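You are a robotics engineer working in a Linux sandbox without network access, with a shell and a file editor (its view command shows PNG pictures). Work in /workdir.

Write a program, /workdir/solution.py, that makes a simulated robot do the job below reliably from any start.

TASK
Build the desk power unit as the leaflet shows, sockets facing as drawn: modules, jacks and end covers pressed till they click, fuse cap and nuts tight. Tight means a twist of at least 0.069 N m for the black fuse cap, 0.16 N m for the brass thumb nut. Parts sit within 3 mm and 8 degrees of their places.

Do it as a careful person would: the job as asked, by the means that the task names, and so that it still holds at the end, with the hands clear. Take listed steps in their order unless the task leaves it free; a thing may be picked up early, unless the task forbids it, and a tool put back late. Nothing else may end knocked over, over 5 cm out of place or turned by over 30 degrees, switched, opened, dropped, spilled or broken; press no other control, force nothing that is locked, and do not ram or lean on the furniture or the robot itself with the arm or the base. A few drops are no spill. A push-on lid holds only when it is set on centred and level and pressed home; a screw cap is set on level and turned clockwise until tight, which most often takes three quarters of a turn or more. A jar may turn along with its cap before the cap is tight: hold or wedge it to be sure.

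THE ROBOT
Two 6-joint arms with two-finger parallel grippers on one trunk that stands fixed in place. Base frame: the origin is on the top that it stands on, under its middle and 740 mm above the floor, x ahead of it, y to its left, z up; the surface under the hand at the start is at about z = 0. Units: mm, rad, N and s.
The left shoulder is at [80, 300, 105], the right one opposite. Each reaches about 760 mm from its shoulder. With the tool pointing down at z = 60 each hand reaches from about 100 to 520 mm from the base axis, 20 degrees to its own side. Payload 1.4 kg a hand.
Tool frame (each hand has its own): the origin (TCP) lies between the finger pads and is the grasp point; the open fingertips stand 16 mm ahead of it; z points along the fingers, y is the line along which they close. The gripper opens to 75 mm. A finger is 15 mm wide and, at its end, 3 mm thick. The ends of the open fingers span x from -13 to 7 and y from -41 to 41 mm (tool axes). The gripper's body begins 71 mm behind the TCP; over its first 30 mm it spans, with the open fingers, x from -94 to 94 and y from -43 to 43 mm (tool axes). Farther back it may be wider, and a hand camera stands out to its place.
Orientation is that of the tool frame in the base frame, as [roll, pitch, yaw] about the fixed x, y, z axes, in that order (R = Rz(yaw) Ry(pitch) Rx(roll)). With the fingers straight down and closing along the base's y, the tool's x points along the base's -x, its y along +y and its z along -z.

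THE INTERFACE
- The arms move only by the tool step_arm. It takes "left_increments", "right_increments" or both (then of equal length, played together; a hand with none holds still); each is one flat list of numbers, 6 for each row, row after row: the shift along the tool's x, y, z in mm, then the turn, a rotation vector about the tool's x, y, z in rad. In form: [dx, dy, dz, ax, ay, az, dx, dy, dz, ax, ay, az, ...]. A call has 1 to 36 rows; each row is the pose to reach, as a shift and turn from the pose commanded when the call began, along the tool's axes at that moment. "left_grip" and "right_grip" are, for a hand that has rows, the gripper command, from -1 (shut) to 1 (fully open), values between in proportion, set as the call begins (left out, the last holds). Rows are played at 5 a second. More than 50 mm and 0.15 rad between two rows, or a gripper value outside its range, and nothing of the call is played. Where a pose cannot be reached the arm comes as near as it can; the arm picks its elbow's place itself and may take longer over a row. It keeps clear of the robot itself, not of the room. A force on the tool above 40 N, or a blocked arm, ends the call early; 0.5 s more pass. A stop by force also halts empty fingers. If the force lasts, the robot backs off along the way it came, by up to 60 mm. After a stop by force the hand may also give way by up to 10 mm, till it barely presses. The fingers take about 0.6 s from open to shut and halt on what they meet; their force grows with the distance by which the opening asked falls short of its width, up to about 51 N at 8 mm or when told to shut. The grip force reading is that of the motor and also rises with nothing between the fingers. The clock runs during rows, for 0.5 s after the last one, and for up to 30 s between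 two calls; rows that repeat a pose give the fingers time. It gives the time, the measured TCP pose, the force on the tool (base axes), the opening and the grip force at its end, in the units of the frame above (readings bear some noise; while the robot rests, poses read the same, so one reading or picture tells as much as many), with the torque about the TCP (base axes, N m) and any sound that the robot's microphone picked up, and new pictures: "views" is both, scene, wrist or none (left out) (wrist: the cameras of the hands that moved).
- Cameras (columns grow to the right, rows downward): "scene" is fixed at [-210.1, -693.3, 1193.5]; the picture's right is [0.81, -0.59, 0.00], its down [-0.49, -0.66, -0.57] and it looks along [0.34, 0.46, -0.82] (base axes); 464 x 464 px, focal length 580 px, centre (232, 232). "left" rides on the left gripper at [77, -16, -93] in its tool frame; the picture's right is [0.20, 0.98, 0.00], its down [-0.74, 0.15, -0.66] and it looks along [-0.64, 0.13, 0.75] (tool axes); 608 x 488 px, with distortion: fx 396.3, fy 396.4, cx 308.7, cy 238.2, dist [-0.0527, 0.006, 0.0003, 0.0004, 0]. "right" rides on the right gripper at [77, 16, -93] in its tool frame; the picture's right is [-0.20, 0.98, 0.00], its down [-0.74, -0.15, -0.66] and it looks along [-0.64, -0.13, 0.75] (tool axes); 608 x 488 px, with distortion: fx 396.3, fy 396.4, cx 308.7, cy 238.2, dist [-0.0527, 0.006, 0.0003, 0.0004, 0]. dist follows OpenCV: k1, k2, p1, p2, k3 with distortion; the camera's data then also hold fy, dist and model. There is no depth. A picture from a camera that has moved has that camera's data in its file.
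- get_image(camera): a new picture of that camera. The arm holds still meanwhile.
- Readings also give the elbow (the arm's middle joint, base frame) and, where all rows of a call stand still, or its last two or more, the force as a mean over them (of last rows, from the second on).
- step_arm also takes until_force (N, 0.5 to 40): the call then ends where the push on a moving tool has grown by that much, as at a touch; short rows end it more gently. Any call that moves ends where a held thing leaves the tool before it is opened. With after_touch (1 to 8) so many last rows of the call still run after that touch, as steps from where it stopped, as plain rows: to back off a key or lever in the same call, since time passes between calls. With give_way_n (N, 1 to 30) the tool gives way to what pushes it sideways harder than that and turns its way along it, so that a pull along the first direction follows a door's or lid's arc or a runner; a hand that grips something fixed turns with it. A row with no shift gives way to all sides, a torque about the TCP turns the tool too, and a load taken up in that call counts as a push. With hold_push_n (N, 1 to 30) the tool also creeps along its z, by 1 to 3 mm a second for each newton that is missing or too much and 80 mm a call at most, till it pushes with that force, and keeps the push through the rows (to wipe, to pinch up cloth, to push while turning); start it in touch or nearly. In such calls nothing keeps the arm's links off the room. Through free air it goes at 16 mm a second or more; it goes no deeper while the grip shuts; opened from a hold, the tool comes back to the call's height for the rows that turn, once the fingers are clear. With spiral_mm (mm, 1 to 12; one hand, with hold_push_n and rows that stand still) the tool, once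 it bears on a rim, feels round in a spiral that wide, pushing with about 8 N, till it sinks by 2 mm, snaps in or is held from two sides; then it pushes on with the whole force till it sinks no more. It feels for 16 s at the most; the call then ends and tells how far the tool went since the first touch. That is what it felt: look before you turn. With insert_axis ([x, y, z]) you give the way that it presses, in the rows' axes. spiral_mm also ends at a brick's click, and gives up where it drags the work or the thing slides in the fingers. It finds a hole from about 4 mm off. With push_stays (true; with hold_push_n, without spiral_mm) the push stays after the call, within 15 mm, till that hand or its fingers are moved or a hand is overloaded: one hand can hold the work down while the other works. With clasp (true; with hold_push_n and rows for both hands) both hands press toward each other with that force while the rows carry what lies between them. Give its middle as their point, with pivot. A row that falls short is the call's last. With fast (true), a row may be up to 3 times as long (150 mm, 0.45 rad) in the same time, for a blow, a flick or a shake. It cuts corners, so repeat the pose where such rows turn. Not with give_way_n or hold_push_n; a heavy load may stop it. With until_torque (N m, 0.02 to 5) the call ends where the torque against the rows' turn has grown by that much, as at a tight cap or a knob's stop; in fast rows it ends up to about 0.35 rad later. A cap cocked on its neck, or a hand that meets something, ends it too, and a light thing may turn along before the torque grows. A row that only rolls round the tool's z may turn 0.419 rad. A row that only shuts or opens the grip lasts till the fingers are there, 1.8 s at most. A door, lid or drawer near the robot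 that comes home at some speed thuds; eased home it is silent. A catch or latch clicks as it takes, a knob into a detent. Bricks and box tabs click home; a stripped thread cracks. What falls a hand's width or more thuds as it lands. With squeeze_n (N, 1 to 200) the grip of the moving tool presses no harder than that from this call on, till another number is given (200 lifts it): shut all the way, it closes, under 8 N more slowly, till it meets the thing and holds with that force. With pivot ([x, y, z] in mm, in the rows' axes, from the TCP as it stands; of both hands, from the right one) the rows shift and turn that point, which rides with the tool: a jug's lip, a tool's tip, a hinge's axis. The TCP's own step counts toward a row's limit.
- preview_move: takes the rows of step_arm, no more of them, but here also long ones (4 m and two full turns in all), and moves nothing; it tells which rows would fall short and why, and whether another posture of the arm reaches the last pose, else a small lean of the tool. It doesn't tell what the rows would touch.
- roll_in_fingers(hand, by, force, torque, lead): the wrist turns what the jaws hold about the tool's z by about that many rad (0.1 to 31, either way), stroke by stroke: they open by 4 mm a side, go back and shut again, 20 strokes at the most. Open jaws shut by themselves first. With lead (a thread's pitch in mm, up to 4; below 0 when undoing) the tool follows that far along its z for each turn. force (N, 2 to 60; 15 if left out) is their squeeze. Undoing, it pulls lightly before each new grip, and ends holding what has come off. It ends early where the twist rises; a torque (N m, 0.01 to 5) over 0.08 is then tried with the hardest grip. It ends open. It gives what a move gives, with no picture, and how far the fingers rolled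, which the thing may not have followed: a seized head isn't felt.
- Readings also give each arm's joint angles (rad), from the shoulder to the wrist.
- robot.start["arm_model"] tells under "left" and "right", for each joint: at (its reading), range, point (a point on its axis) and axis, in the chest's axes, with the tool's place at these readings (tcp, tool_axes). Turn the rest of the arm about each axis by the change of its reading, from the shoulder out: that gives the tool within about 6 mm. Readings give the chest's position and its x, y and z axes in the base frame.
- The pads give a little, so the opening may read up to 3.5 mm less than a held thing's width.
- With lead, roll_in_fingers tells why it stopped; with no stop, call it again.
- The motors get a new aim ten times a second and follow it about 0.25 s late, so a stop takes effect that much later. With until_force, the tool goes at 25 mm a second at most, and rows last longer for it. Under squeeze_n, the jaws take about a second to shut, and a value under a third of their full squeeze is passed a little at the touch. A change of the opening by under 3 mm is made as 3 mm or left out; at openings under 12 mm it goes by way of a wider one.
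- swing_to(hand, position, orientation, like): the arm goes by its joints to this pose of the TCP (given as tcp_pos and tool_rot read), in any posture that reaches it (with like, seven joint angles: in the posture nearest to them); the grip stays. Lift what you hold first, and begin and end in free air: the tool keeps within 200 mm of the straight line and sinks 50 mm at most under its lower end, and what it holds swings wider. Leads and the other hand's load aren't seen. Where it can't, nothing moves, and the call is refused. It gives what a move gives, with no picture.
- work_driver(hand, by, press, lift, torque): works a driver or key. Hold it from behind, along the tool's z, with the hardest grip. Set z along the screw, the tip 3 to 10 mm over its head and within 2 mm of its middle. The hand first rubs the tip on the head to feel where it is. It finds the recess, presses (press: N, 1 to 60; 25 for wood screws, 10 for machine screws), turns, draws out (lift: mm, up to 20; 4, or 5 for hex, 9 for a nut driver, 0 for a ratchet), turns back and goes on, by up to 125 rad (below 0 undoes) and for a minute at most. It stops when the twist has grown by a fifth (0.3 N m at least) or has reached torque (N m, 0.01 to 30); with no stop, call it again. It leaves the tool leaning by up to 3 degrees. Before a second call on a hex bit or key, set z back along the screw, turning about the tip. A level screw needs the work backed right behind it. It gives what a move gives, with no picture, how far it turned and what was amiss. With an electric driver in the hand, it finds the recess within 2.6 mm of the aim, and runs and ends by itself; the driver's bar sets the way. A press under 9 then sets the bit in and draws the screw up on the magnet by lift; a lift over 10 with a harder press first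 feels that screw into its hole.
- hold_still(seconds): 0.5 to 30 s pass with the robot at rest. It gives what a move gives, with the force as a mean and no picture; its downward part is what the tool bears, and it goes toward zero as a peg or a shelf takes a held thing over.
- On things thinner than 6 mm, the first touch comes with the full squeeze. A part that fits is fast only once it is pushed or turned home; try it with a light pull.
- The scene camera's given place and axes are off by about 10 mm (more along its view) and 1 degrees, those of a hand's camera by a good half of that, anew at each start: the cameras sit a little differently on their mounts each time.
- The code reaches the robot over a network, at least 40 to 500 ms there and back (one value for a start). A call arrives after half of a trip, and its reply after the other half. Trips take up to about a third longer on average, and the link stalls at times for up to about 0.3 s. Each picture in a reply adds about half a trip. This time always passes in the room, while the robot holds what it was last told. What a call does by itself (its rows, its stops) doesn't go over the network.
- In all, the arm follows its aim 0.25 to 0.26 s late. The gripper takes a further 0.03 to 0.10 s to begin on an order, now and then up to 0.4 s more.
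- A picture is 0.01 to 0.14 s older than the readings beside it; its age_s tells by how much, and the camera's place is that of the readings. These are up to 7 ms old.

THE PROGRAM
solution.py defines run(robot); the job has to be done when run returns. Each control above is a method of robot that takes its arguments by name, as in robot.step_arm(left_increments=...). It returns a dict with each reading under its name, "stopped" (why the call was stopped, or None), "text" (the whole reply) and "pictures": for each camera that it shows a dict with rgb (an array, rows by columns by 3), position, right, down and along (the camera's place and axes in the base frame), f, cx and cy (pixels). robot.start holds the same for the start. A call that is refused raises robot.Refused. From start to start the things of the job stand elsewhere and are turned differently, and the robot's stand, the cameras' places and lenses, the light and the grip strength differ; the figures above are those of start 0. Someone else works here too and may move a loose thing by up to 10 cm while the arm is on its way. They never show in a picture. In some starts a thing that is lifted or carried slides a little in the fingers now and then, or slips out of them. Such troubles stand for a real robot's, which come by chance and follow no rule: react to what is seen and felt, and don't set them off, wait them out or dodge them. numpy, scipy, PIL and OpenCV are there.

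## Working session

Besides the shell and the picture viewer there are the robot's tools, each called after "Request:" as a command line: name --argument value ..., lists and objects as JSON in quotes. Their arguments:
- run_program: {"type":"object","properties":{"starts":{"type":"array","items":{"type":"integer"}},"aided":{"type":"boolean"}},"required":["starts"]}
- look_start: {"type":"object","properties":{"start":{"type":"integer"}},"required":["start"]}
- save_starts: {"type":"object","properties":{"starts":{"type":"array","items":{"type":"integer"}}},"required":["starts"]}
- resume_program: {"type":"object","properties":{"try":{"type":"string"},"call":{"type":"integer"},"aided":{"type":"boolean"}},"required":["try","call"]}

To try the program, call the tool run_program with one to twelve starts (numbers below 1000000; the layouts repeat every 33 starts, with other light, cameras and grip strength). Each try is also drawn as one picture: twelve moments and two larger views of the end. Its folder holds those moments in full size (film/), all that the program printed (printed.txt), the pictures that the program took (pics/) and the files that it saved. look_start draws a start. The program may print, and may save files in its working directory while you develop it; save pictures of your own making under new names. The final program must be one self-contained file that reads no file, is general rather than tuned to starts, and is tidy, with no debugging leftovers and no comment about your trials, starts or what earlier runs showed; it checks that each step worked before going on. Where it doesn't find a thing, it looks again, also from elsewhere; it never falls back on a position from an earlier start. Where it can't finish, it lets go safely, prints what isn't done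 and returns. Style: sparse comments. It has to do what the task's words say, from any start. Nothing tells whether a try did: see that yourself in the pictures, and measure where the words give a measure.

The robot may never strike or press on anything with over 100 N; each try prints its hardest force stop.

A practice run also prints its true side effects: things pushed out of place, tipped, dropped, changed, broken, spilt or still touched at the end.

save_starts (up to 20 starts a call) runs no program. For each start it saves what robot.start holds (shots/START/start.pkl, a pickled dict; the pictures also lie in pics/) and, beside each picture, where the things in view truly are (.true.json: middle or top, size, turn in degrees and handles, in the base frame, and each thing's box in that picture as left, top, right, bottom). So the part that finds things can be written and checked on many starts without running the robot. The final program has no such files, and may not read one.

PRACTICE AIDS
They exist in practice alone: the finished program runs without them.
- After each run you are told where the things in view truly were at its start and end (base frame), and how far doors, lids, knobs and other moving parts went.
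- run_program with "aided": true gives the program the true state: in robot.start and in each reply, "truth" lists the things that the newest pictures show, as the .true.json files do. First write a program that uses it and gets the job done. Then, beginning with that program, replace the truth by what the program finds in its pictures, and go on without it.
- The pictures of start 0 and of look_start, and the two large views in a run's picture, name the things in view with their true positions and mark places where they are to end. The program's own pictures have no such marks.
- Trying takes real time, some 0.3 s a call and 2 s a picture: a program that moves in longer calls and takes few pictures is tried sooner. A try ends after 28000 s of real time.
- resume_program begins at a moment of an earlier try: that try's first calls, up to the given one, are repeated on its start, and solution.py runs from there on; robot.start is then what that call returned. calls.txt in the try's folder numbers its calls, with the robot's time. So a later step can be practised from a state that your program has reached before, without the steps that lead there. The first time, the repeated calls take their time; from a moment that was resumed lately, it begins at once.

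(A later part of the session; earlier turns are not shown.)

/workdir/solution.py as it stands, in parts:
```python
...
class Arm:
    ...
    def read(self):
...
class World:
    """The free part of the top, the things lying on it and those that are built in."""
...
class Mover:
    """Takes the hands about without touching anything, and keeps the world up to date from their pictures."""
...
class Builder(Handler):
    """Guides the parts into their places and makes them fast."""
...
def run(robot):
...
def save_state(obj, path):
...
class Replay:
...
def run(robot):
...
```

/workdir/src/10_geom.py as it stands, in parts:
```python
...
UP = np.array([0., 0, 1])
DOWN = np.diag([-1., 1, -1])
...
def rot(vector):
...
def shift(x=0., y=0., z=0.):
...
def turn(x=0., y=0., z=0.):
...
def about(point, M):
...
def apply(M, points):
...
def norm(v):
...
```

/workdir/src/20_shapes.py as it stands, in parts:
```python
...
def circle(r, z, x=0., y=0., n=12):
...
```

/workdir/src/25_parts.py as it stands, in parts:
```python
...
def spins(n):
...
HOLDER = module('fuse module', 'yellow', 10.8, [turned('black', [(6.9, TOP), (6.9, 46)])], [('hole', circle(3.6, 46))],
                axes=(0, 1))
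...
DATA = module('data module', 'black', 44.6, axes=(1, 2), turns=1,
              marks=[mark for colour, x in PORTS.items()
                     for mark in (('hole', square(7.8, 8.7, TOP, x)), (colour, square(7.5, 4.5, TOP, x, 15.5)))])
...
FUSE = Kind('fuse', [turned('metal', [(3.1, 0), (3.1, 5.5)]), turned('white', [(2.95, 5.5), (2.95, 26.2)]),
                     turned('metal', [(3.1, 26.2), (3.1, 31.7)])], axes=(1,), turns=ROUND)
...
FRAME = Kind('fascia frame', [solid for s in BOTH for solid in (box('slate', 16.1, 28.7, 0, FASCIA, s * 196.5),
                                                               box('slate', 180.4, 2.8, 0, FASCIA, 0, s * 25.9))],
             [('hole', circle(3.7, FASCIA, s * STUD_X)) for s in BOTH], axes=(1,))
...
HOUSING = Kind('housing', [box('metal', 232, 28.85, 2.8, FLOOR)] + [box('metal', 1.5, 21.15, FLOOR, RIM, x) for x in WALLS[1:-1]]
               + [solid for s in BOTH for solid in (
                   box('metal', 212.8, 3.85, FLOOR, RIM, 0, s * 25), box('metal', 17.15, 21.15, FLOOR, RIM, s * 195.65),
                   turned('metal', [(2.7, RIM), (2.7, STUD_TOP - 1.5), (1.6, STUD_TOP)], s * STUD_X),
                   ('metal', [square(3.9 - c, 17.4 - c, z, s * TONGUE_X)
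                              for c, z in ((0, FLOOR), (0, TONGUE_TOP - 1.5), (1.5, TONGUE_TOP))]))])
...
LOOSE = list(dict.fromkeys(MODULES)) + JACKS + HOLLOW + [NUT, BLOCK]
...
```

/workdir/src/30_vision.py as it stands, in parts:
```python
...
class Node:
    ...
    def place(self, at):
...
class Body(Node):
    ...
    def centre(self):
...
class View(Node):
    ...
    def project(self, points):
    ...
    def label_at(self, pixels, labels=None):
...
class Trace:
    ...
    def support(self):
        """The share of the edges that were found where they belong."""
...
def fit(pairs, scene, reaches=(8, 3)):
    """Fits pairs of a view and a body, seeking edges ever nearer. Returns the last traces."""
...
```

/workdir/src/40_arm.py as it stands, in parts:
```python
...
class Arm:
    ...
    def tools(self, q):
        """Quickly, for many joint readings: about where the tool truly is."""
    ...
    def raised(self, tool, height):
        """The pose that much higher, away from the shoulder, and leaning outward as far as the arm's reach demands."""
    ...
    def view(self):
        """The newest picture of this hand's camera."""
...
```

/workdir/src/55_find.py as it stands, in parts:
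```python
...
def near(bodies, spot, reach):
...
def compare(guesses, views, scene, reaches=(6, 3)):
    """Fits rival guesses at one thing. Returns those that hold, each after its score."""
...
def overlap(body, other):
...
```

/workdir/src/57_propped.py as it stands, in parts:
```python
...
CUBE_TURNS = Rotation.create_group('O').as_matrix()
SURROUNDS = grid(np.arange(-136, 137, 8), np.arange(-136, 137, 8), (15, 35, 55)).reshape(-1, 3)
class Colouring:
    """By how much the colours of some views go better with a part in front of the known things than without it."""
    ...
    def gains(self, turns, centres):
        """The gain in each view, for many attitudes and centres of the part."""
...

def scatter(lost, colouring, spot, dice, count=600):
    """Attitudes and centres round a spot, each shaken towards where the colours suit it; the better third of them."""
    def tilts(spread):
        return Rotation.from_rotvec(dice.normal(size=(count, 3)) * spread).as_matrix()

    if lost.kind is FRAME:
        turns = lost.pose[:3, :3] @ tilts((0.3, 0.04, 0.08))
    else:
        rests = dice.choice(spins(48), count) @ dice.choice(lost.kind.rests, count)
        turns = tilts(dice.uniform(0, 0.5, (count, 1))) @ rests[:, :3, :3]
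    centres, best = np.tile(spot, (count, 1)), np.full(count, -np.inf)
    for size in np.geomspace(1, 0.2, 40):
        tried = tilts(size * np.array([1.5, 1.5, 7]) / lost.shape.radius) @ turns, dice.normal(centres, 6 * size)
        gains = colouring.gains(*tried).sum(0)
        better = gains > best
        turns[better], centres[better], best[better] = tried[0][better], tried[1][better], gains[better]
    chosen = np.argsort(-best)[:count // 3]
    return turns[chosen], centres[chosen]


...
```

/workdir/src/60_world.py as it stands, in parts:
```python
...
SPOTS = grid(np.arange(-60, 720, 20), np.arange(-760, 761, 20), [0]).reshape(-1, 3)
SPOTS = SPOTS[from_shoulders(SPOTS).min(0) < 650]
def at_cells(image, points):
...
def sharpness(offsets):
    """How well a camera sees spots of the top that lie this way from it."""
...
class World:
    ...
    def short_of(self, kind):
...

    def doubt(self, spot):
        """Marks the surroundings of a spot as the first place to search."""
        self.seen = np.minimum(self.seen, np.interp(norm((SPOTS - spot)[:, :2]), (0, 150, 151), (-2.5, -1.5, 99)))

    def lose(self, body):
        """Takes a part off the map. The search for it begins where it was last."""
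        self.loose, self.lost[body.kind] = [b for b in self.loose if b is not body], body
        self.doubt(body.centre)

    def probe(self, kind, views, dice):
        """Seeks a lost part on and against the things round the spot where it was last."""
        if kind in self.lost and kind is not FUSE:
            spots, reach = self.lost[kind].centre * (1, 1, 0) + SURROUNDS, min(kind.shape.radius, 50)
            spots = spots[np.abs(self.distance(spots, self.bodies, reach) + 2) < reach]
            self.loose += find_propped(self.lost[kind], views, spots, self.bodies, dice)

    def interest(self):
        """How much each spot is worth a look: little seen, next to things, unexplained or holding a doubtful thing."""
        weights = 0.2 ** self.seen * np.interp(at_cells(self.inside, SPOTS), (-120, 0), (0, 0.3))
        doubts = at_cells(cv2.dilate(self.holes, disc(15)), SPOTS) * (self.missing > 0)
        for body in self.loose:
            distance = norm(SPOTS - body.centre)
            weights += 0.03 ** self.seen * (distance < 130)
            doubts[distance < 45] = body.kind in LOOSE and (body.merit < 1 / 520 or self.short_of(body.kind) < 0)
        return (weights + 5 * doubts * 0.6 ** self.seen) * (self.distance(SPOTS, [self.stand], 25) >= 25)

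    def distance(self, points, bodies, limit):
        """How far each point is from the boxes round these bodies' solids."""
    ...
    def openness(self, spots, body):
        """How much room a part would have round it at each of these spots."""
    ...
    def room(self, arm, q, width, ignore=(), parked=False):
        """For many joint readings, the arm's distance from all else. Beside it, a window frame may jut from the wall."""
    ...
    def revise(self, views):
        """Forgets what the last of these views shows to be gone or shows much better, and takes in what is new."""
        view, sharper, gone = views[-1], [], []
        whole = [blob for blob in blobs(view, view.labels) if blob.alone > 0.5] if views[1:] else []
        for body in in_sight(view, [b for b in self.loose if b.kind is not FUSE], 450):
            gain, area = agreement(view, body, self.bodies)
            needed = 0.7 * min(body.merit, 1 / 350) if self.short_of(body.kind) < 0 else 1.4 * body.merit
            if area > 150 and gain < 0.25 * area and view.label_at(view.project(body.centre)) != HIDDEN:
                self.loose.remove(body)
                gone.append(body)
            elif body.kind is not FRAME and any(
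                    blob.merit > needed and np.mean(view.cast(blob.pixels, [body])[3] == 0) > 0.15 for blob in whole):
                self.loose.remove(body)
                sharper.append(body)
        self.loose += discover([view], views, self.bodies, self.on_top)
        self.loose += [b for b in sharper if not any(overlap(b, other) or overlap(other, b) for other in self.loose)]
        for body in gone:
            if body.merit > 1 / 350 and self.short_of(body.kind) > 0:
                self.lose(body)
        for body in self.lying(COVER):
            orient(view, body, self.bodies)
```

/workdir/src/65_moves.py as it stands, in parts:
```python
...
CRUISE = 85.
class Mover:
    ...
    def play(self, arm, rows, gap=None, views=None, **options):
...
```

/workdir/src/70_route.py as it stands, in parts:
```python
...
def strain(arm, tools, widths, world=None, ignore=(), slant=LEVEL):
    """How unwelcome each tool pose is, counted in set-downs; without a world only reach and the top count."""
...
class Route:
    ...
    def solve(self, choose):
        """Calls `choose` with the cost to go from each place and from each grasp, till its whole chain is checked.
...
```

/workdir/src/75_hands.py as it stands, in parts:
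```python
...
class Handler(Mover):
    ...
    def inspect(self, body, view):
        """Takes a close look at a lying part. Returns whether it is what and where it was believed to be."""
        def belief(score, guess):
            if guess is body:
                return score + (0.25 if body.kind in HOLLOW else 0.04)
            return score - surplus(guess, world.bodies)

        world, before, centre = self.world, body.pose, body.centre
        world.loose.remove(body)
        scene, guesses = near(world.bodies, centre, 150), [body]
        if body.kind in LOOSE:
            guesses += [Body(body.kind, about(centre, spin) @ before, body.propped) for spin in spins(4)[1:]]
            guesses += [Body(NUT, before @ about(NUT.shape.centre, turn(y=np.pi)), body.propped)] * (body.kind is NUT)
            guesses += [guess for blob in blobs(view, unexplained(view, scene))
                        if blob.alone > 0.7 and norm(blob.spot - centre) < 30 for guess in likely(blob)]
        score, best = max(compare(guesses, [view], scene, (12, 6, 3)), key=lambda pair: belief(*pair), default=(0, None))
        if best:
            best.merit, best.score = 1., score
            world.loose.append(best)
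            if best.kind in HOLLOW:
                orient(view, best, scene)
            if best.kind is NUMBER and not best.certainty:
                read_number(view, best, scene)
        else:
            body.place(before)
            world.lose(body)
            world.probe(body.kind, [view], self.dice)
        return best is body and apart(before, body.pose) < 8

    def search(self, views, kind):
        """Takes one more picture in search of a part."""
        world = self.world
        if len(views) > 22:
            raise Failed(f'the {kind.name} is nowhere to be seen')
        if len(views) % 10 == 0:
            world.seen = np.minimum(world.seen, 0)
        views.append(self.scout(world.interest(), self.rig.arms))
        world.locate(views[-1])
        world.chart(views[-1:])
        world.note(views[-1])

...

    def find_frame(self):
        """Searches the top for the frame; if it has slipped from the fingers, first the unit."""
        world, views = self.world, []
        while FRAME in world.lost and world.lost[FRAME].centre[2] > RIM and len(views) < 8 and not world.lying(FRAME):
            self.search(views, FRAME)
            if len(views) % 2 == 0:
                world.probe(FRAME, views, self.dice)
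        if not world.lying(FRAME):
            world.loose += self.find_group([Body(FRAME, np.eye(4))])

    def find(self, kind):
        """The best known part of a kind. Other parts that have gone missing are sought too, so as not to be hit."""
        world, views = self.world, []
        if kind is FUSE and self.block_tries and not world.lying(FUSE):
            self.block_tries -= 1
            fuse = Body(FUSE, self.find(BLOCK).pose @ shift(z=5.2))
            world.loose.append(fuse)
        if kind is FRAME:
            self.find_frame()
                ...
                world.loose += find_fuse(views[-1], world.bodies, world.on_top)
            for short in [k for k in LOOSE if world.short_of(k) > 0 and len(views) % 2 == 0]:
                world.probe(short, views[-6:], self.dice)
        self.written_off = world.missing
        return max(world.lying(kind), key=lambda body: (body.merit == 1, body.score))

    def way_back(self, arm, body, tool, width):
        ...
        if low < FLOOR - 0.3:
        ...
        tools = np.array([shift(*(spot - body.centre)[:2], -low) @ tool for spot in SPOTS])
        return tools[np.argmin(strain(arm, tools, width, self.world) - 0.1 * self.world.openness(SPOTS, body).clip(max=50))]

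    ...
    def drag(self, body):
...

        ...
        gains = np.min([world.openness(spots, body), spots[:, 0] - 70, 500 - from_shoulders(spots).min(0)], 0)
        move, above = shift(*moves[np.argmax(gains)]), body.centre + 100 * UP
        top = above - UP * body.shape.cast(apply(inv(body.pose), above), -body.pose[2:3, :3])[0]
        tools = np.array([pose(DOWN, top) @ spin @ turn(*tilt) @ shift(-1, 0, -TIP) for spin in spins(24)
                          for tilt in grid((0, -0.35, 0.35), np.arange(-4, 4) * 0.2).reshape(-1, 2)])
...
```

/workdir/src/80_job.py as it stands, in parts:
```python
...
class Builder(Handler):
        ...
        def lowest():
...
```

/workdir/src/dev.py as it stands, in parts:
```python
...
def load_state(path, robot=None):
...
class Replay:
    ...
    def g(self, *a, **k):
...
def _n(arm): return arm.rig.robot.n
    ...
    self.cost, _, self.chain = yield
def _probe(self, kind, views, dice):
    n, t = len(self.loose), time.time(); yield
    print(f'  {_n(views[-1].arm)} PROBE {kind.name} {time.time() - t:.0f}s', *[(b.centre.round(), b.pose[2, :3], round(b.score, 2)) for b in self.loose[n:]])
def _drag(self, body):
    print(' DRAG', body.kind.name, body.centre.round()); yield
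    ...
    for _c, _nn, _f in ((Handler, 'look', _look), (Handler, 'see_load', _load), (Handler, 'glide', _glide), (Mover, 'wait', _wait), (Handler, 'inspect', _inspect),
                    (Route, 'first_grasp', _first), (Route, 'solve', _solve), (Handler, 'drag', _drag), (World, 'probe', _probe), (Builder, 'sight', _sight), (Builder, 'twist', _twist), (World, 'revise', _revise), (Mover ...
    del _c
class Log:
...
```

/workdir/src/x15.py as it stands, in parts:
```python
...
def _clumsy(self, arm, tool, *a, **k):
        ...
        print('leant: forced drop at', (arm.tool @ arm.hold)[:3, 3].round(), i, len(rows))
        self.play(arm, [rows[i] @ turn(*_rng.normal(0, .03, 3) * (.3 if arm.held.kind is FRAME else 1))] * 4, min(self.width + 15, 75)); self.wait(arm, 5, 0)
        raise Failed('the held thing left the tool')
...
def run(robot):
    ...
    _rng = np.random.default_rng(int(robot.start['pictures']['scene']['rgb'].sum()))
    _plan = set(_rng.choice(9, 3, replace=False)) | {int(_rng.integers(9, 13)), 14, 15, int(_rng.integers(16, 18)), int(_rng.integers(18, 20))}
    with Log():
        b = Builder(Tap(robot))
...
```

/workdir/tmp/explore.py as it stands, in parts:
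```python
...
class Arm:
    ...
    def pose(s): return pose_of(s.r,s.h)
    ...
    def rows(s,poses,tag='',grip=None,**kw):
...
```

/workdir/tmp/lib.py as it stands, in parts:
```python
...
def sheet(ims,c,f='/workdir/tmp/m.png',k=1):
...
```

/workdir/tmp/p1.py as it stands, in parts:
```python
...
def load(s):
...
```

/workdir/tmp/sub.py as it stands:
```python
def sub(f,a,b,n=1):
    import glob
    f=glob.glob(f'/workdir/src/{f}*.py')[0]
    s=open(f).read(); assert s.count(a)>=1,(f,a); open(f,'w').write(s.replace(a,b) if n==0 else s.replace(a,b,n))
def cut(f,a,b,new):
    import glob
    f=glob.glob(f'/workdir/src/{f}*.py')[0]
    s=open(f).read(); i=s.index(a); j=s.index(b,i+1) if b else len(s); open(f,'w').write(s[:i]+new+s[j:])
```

View /workdir/tmp/m.png

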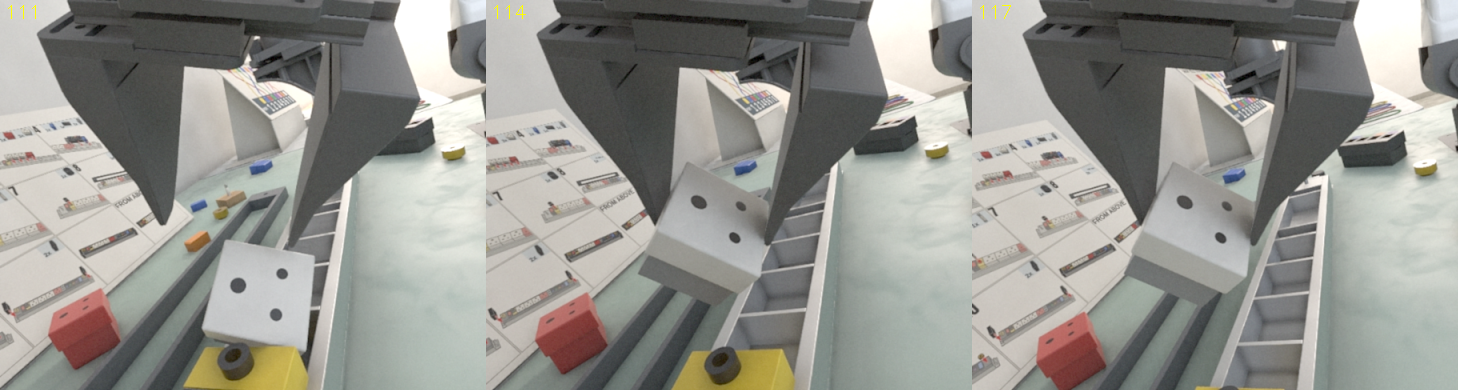

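```bash
cd /workdir/tmp && cat > rp.py <<'E'
# rp.py run last : replays a dev run, saving the state at each probe and each refused way
import os,sys
os.environ['OMP_NUM_THREADS']=os.environ['OPENBLAS_NUM_THREADS']='1'
run_,last=sys.argv[1],int(sys.argv[2]);D=f'/workdir/tmp/rp_{run_}';os.makedirs(D,exist_ok=True);os.chdir(D)
exec(compile(open(f'/workdir/runs/{run_}/solution.py').read(),'sol','exec'))
R=Replay('/workdir/runs/'+run_,last=last)
_B=Builder.__init__
def _init(s,r):
    global B; B=s; _B(s,r)
Builder.__init__=_init
_p=World.probe
def _pp(s,kind,views,dice):
    B.shots,B.last=views,kind; save_state(B,f'probe_{R.n}.pkl'); B.shots=[]; return _p(s,kind,views,dice)
World.probe=_pp
_w=Mover.way
def _ww(s,arm,goal):
    try: return _w(s,arm,goal)
    except Failed:
        s.last=arm,goal; save_state(s,f'way_{R.n}.pkl'); raise
Mover.way=_ww
checkpoint=lambda *a:0
snap=lambda *a:0
run(R)
E
(timeout 560 python3 rp.py 048_start31 150 &  timeout 560 python3 rp.py 048_start22 120; wait); ls rp_048_start31 rp_048_start22 | tr '\n' ' '; grep -E "PROBE.*array|GIVING" rp_048*/trace.txt | cut -c1-150
```

```text
End()
rp_048_start22: log.pkl probe_73.pkl trace.txt way_117.pkl way_120.pkl  rp_048_start31: log.pkl probe_101.pkl probe_103.pkl probe_105.pkl probe_108.pkl probe_110.pkl probe_112.pkl probe_114.pkl probe_116.pkl probe_118.pkl probe_120.pkl probe_122.pkl probe_124.pkl probe_126.pkl probe_128.pkl probe_131.pkl probe_133.pkl probe_135.pkl probe_137.pkl probe_139.pkl probe_141.pkl probe_57.pkl probe_59.pkl probe_61.pkl probe_63.pkl probe_65.pkl probe_67.pkl probe_69.pkl probe_71.pkl probe_73.pkl probe_75.pkl probe_77.pkl probe_79.pkl probe_81.pkl probe_83.pkl probe_85.pkl probe_87.pkl probe_89.pkl probe_91.pkl probe_93.pkl probe_95.pkl probe_97.pkl probe_99.pkl trace.txt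 way_147.pkl rp_048_start22/trace.txt:  73 PROBE white socket 13s (array([285.,  55.,  49.]), array([0.55, 0.45, 0.7 ]), np.float64(0.92))
rp_048_start22/trace.txt:GIVING UP the left arm has no free way
rp_048_start31/trace.txt:  65 PROBE switch module 10s (array([396., 339., -21.]), array([0.04, 0.22, 0.97]), np.float64(0.81))
rp_048_start31/trace.txt:  83 PROBE switch module 10s (array([388., 333., -11.]), array([ 0.98, -0.14,  0.11]), np.float64(0.31))
rp_048_start31/trace.txt:  141 PROBE switch module 12s (array([283., 174.,  38.]), array([-1.  ,  0.06, -0.02]), np.float64(1.04))
```

```bash
cd /workdir/tmp && grep -E "PROBE" rp_048_start31/trace.txt | awk '{printf "%s:%s ",$1,$5}'; echo; cat > d6.py <<'E'
import os;os.environ['QUIET']='1'
from lib import *
for f in 'rp_048_start22/way_117.pkl','rp_048_start31/way_147.pkl':
    b=load_state(f);arm,goal=b.last;w=b.world
    ends=np.array([arm.joints,goal]);up,down=(arm.solve(arm.raised(t,CRUISE-l))[0] for t,l in zip(arm.tools(ends),b.lowest(arm,ends)))
    print(f,arm.side,arm.tools(ends)[:,:3,3].round(),'q',ends,'low',b.lowest(arm,np.array([*ends,up,down])),'room',w.room(arm,np.array([*ends,up,down]),arm.gap),len(arm.bumps))
    way=np.linspace(up,down,12);print(w.room(arm,way,arm.gap),b.lowest(arm,way))
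ims=[]
for n in 57,59,61,65:
    b=load_state(f'rp_048_start31/probe_{n}.pkl');w=b.world;lost=w.lost[b.last]
    spots=lost.centre*(1,1,0)+SURROUNDS;reach=lost.shape.radius;spots=spots[np.abs(w.distance(spots,w.bodies,reach)+2)<reach]
    C=Colouring(lost.shape,b.shots,w.bodies);g=C.gains(lost.pose[None,:3,:3],spots);k=np.argmax(g.sum(0));c=np.array([283,174,38.])
    print(n,lost.centre.round(),spots[k].round(),g[:,k],'true',C.gains(lost.pose[None,:3,:3],c[None])[:,0],C.gains(rot((0,np.pi/2,0))[None],c[None])[:,0])
    for v in b.shots[-2:]:
        im=(255*np.clip(v.rgb[...,::-1]/230,0,1)**.7).astype(np.uint8).copy()
        for p,col in (c,(0,255,0)),(spots[k],(0,0,255)): cv2.circle(im,tuple(int(x) for x in v.project(p).clip(-999,999)),40,col,2)
        ims.append(im[::-1,::-1])
sheet(ims,4,k=.6)
E
python3 d6.py
```

```text
57:0s 59:1s 61:1s 63:1s 65:10s 67:0s 69:1s 71:1s 73:10s 75:1s 77:1s 79:1s 81:8s 83:10s 85:0s 87:0s 89:1s 91:1s 93:1s 95:1s 97:1s 99:1s 101:1s 103:1s 105:1s 108:5s 110:7s 112:9s 114:1s 116:1s 118:1s 120:1s 122:1s 124:1s 126:1s 128:1s 131:0s 133:1s 135:1s 137:1s 139:1s 141:12s 
rp_048_start22/way_117.pkl left [[ 277.   60.  133.]
 [  -4. -262.   30.]] q [[-0.99 -0.28  2.17  0.58  0.16 -0.56]
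 [-1.83  1.29  0.24  1.25  0.58  0.25]] low [ 84.46 -18.08  85.    87.56] room [ 31.06 -30.24  31.11 -10.32] 0
[ 31.11  36.96  42.21  31.29  13.    11.64  -0.35 -12.05 -17.53 -13.45 -18.09 -10.32] [ 85.    98.96 110.1  118.37 123.75 126.27 125.99 123.03 117.51 109.62  99.56  87.56]
rp_048_start31/way_147.pkl right [[295. 166.  95.]
 [174. 141.  84.]] q [[ 0.96  1.02  0.49  1.45  0.75  1.48]
 [ 1.66  0.77  1.24  1.2  -0.8   1.51]] low [76.63 44.78 84.31 85.  ] room [ 0.55 -2.55  1.7  -7.42] 0
[  1.7   -0.82  -4.54  -7.81  -7.18  -9.38 -12.33 -11.1  -13.64 -16.23 -13.74  -7.42] [84.31 67.1  51.28 39.22 31.16 27.23 27.46 31.5  39.54 51.37 66.65 85.  ]
57 [282. 217. 109.] [386. 353.  15.] [0.01 0.  ] true [ 0.   -0.26] [-0.   -0.11]
59 [282. 217. 109.] [394. 337.  15.] [ 0.  0. -0.  0.] true [ 0.   -0.26 -0.12 -0.07] [-0.   -0.11 -0.    0.23]
61 [282. 217. 109.] [394. 337.  15.] [ 0.  0. -0.  0.  0.  0.] true [ 0.   -0.26 -0.13 -0.08  0.    0.  ] [-0.   -0.11 -0.    0.23  0.    0.  ]
65 [282. 217. 109.] [386. 337.  15.] [0.   0.   0.   0.01 0.   0.04] true [ 0.    0.    0.   -0.16  0.    0.  ] [0.   0.   0.   0.06 0.   0.  ]
```

View /workdir/tmp/m.png

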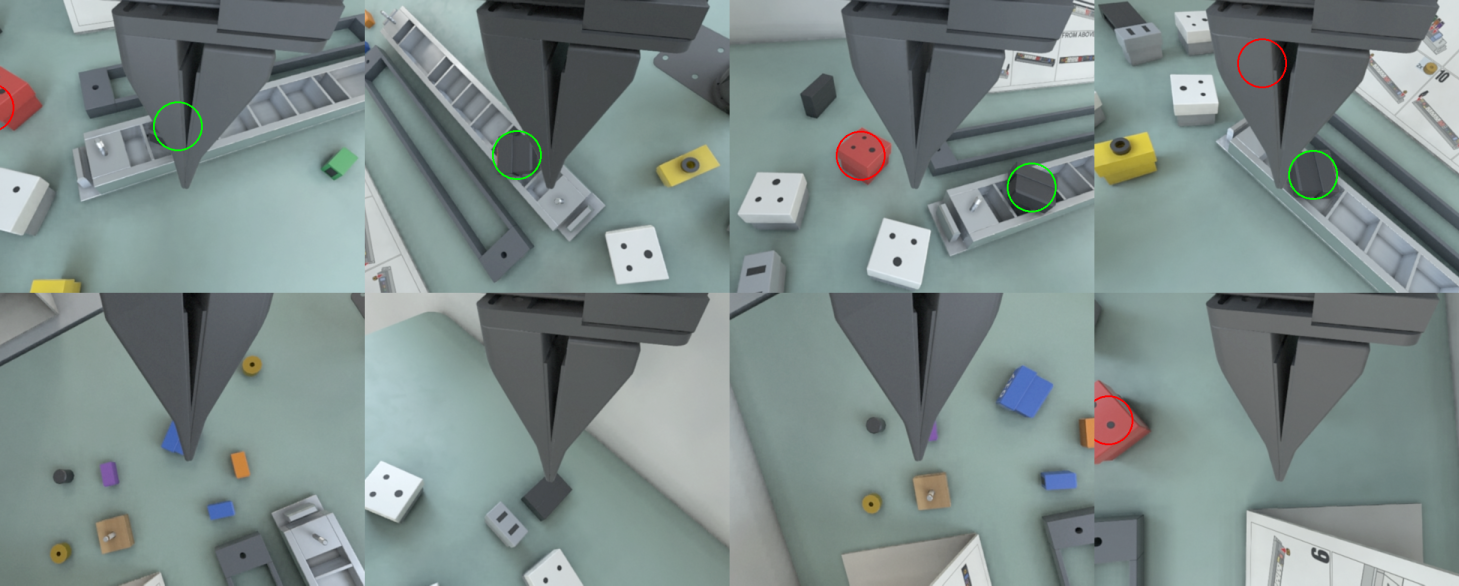

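```bash
cd /workdir && git mv 2>/dev/null; mv src/57_propped.py src/62_propped.py && cd tmp && python3 - <<'E'
from sub import *
cut('62',"def scatter",None,'''def attitudes(lost, dice, count):
    """Ways in which a part may have come to lie. The frame is too long to turn much as it falls."""
    tilts = dice.normal(size=(count, 3))
    if lost.kind is FRAME:
        return lost.pose[:3, :3] @ Rotation.from_rotvec(tilts * (0.3, 0.04, 0.08)).as_matrix()
    rests = dice.choice(spins(48), count) @ dice.choice(lost.kind.rests, count)
    return Rotation.from_rotvec(tilts * dice.uniform(0, 0.5, (count, 1))).as_matrix() @ rests[:, :3, :3]


def shaken(colouring, turns, centres, radius, dice):
    """Shakes attitudes and centres towards where the colours suit them. Returns the better third."""
    best = np.full(len(turns), -np.inf)
    for size in np.geomspace(1, 0.2, 40):
        tilts = Rotation.from_rotvec(dice.normal(size=centres.shape) * (1.5, 1.5, 7) * size / radius).as_matrix()
        tried = tilts @ turns, dice.normal(centres, 6 * size)
        gains = colouring.gains(*tried).sum(0)
        better = gains > best
        turns[better], centres[better], best[better] = tried[0][better], tried[1][better], gains[better]
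    chosen = np.argsort(-best)[:len(best) // 3]
    return turns[chosen], centres[chosen]


def find_propped(world, lost, views, dice):
    """Seeks a lost part in any attitude on and against the things round it: first by its colours, then by its edges."""
    def best(poses, shown, reaches):
        rivals = compare([Body(lost.kind, at, propped=True) for at in poses], shown, scene, reaches) if poses else []
        return sorted((pair for pair in rivals if stable(pair[1])), key=lambda pair: -pair[0])[:4]

    def stable(body):
        points = body.centre + colouring.points @ body.pose[:3, :3].T
        solid = [other for other in scene if other.kind not in (HOUSING, HOLDER, DATA) and lost.kind is not FRAME]
        return (points[:, 2].min() > -3 and np.minimum(world.distance(points, scene, 9), points[:, 2]).min() < 6
                and not any(overlap(body, other) for other in solid))

    shape, half = lost.shape, lost.shape.high - lost.shape.centre
    spots, reach = lost.centre * (1, 1, 0) + SURROUNDS, min(shape.radius, 50)
    spots = spots[(np.abs(world.distance(spots, world.bodies, reach) + 2) < reach) & (at_cells(world.top, spots) > 0)]
    views = sorted(views, key=lambda view: -sharpness(spots - view.eye) @ (view.label_at(view.project(spots)) > 0))[:5]
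    colouring, nearness = Colouring(shape, views, world.bodies), 1 - norm((spots - lost.centre)[:, :2]) / 250
    gains = np.max([colouring.gains(turn[None], spots).sum(0) for turn in attitudes(lost, dice, 12)], 0) * nearness
    if gains.max(initial=0) < 0.03:
        return []
    spot = spots[np.argmax(gains * dice.uniform(0.5, 1, len(gains)))]
    turns, centres = shaken(colouring, attitudes(lost, dice, 600), np.tile(spot, (600, 1)), shape.radius, dice)
    views = [views[i] for i in np.argsort(-colouring.gains(turns, centres).sum(1))[:3]]
    scene = near(world.bodies, spot, 90 + shape.radius)
    rough = best([pose(R, centre) @ shift(*-shape.centre) for R, centre in zip(turns, centres)], views[:2], (20, 10, 4))
    flips = [about(shape.centre, pose(R)) for R in CUBE_TURNS if np.abs(np.abs(R @ half) - half).max() < 3]
    for score, body in best([body.pose @ flip for _, body in rough for flip in flips], views, (12, 6, 3)):
        gain = colouring.gains(body.pose[None, :3, :3], body.centre[None]).sum()
        if gain > 0.03 and support(fit([(view, body) for view in views], scene, (3,))) > 0.75:
            body.merit, body.score = 0.5, score
            return [body]
    return []


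''')
sub('62',"colouring.gains(turn[None], spots).sum(0) for turn in","colouring.gains(R[None], spots).sum(0) for R in")
cut('60',"    def probe(","    def interest","")
cut('60',"    def lose(","    def interest",'''    def lose(self, body):
        """Takes a part off the map. If it was surely there, the search for it keeps to that place."""
        self.loose = [other for other in self.loose if other is not body]
        self.doubt(body.centre)
        if body.merit >= 0.5 and body.kind is not FUSE:
            self.lost[body.kind] = body

''')
sub('60',"                self.lose(body)\n","                self.doubt(body.centre)\n")
sub('75',"            world.probe(body.kind, [view], self.dice)\n","")
sub('75',"""            if len(views) % 2 == 0:
                world.probe(FRAME, views, self.dice)
""","""            self.probe(views)
""")
sub('75',"""            for short in [k for k in LOOSE if world.short_of(k) > 0 and len(views) % 2 == 0]:
                world.probe(short, views[-6:], self.dice)
""","""            self.probe(views)
""")
sub('75',"""    def find_frame(self):""","""    def probe(self, views):
        \"\"\"After every second view, seeks the lost parts on top of other things.\"\"\"
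        world = self.world
        for lost in world.lost.values():
            if world.short_of(lost.kind) > 0 and len(views) % 2 == 0:
                world.loose += find_propped(world, lost, views, self.dice)

    def find_frame(self):""")
sub('75',"""            world.seen = np.minimum(world.seen, 0)
""","""            world.seen = np.minimum(world.seen, 0)
            for lost in world.lost.values():
                if world.short_of(lost.kind) > 0:
                    world.doubt(lost.centre)
""")
sub('75',"key=lambda body: (body.merit == 1, body.score))","key=lambda body: (body.propped, body.merit == 1, body.score))")
sub('75',"np.argmin(strain(arm, tools, width, self.world) - 0.1 * self.world.openness(SPOTS, body).clip(max=50))]","np.argmin(strain(arm, tools, width, self.world, slant=1) - 0.1 * self.world.openness(SPOTS, body).clip(max=50))]")
cut('75',"        move, above = shift","        tools = np.array([pose(DOWN, top)","""        move = shift(*moves[np.argmax(gains)])
        top = body.centre + UP * np.min((body.shape.high - body.shape.centre) / (np.abs(body.pose[2, :3]) + 1e-6))
""")
s=open('../src/dev.py').read()
a=s.index("def _probe");b=s.index("def _drag")
s=s[:a]+"""def _probe(self, views):
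    n, t = len(self.world.loose), time.time(); yield
    if time.time() - t > .2: print(f'  {_n(views[-1].arm)} PROBE {time.time() - t:.0f}s', *[f'FOUND {b.kind.name} {b.centre.round()} {b.pose[2, :3]} {b.score:.2f}' for b in self.world.loose[n:]])
"""+s[b:]
s=s.replace("(World, 'probe', _probe)","(Handler, 'probe', _probe)");open('../src/dev.py','w').write(s)
E
cat > d7.py <<'E'
import os;os.environ['QUIET']='1'
from lib import *
cases=[]
for n in 57,59,61: cases.append((f'rp_048_start31/probe_{n}.pkl',[283,174,38]))
cases.append(('rp_048_start22/probe_73.pkl',[285,55,49]))
cases+=[(f'{d}/ck_{n}.pkl',c) for d,n,i,c in pickle.load(open('d1.pkl','rb')) if (d[-2:],i) in [('23',14),('24',1),('24',7),('31',3),('32',7),('26',4),('21',1),('21',7)]]
for f,c in cases:
    b=load_state(f);w=b.world;t=time.time()
    lost=Body(*b.last) if isinstance(b.last,tuple) else w.lost[b.last]
    r=find_propped(w,lost,b.shots,np.random.default_rng(int(sys.argv[1])))
    print(f[-20:],lost.kind.name[:8],c,*[f'{g.centre.round()} {g.pose[2,:3]} {g.score:.2f}' for g in r],f'{time.time()-t:.0f}s')
E
python3 d7.py 1 > o1.txt & python3 d7.py 2 > o2.txt; wait; cat o1.txt; cut -c21- o2.txt
```

```text
start31/probe_57.pkl switch m [283, 174, 38] 2s
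start31/probe_59.pkl switch m [283, 174, 38] [283. 174.  38.] [-1.    0.06 -0.02] 1.07 20s
start31/probe_61.pkl switch m [283, 174, 38] [283. 174.  38.] [-1.    0.06 -0.02] 1.07 22s
start22/probe_73.pkl white so [285, 55, 49] 15s
47_start21/ck_82.pkl fuse mod [ 94. 172.  11.] 3s
7_start21/ck_129.pkl data mod [ 221. -116.   20.] [ 211. -101.   36.] [ 0.   -0.97  0.26] 0.71 16s
7_start23/ck_373.pkl fuse cap [295. 272.  56.] [294. 273.  56.] [ 0.01 -0.    1.  ] 0.79 9s
47_start24/ck_71.pkl fuse mod [341. 128.  18.] [339. 130.  18.] [ 0.9   0.   -0.43] 1.19 17s
7_start24/ck_108.pkl data mod [ 334. -169.   33.] [ 333. -167.   33.] [-0.2   0.32  0.93] 0.95 22s
47_start26/ck_99.pkl white so [338. 236.  31.] [336. 237.  31.] [ 0.57 -0.82  0.11] 1.15 25s
47_start31/ck_89.pkl white so [334. 137.  34.] [333. 137.  33.] [ 0.02 -0.78  0.63] 1.14 23s
7_start32/ck_161.pkl data mod [275. -54.  48.] [274. -54.  48.] [0. 0. 1.] 1.23 27s
 switch m [283, 174, 38] 2s
 switch m [283, 174, 38] [283. 174.  38.] [-1.    0.06 -0.02] 1.07 20s
 switch m [283, 174, 38] [283. 174.  38.] [-1.    0.06 -0.02] 1.07 23s
 white so [285, 55, 49] 15s
 fuse mod [ 94. 172.  11.] 3s
 data mod [ 221. -116.   20.] [ 224. -122.   33.] [0.17 0.18 0.97] 0.86 16s
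 fuse cap [295. 272.  56.] [294. 273.  57.] [-0.01  0.    1.  ] 0.86 9s
 fuse mod [341. 128.  18.] [339. 130.  18.] [-0.9  -0.   -0.43] 1.19 17s
 data mod [ 334. -169.   33.] [ 333. -167.   33.] [-0.2   0.32  0.93] 0.95 21s
 white so [338. 236.  31.] [336. 237.  31.] [ 0.57 -0.82  0.11] 1.15 25s
 white so [334. 137.  34.] [333. 137.  33.] [ 0.02 -0.78  0.63] 1.14 23s
 data mod [275. -54.  48.] [274. -54.  48.] [0. 0. 1.] 1.23 27s
```

```bash
cd /workdir/tmp && cat > d8.py <<'E'
import os;os.environ['QUIET']='1'
from lib import *
b=load_state('rp_048_start22/probe_73.pkl');w=b.world;lost=w.lost[b.last]
_c=compare
def compare(g,v,s,r):
    out=_c(g,v,s,r)
    for sc,x in sorted(out,key=lambda p:-p[0])[:5]:
        P=apply(x.pose,x.shape.points)
        print(len(g),len(v),round(sc,2),x.centre.round(),x.pose[2,:3],[o.kind.name for o in s if overlap(x,o)],w.distance(P,s,9).min().round(1),round(support(fit([(u,x) for u in v],s,(3,))),2))
    return out
print(find_propped(w,lost,b.shots,np.random.default_rng(1)))
c=np.array([285,55,49.]);ims=[]
for v in b.shots:
    p=v.project(c);im=(255*np.clip(v.rgb[...,::-1]/230,0,1)**.7).astype(np.uint8)
    ims.append(cv2.warpAffine(im,np.array([[-1.5,0,200+1.5*p[0]],[0,-1.5,200+1.5*p[1]]]),(400,400)))
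sheet(ims,2)
E
python3 d8.py
```

```text
[]
```

View /workdir/tmp/m.png

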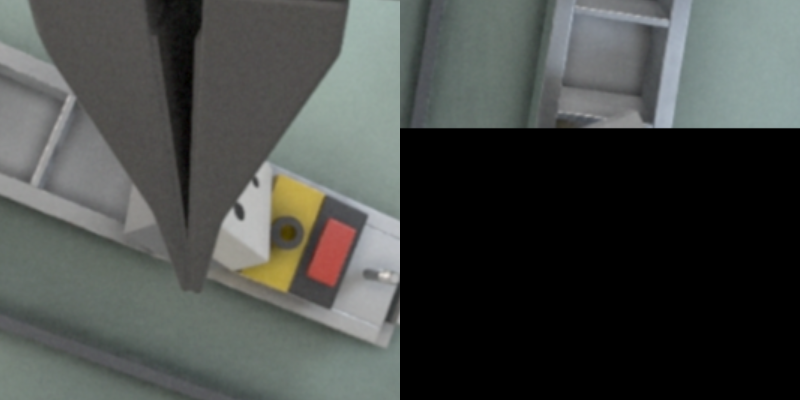

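```bash
cd /workdir/tmp && python3 - <<'E'
from sub import *
sub('62',"""    def stable(body):
""","""    def credible(body):
""")
sub('62',"if stable(pair[1])","if credible(pair[1])")
sub('62',"""        return (points[:, 2].min() > -3 and np.minimum(world.distance(points, scene, 9), points[:, 2]).min() < 6
                and not any(overlap(body, other) for other in solid))
""","""        resting = points[:, 2].min() > -3 and np.minimum(world.distance(points, scene, 9), points[:, 2]).min() < 6
        shown = max(np.mean(view.label_at(view.project(points)) > 0) for view in views)
        return resting and shown > 0.6 and not any(overlap(body, other) for other in solid)
""")
sub('62',"""    spot = spots[np.argmax(gains * dice.uniform(0.5, 1, len(gains)))]
""","""    spot = spots[np.argmax(gains * dice.uniform(0.5, 1, len(gains)))]
    if len(views) < 5:
        world.doubt(spot, 60)
""")
sub('60',"def doubt(self, spot):","def doubt(self, spot, reach=150):")
sub('60',"(0, 150, 151)","(0, reach, reach + 1)")
s=open('../src/x15.py').read()
s=s.replace("self.play(arm, [rows[i] @ turn(*_rng.normal(0, .03, 3) * (.3 if arm.held.kind is FRAME else 1))] * 4,","self.play(arm, [rows[i]] * 4,").replace("int(_rng.integers(9, 13)), 14, 15,","int(_rng.integers(9, 13)), 15,").replace("9, 3, replace","9, 4, replace").replace("    with Log():","    _plan |= {14} if _rng.random() < .4 else set()\n    with Log():")
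open('../src/x15.py','w').write(s)
E
python3 d7.py 1 > o1.txt & python3 d7.py 3 > o2.txt; wait; cut -c21- o1.txt o2.txt | grep -c "\] .* \[" ; grep "221\." o1.txt o2.txt; cd ..; ./mk x15
```

```text
16
o1.txt:7_start21/ck_129.pkl data mod [ 221. -116.   20.] 13s
o2.txt:7_start21/ck_129.pkl data mod [ 221. -116.   20.] 13s
```

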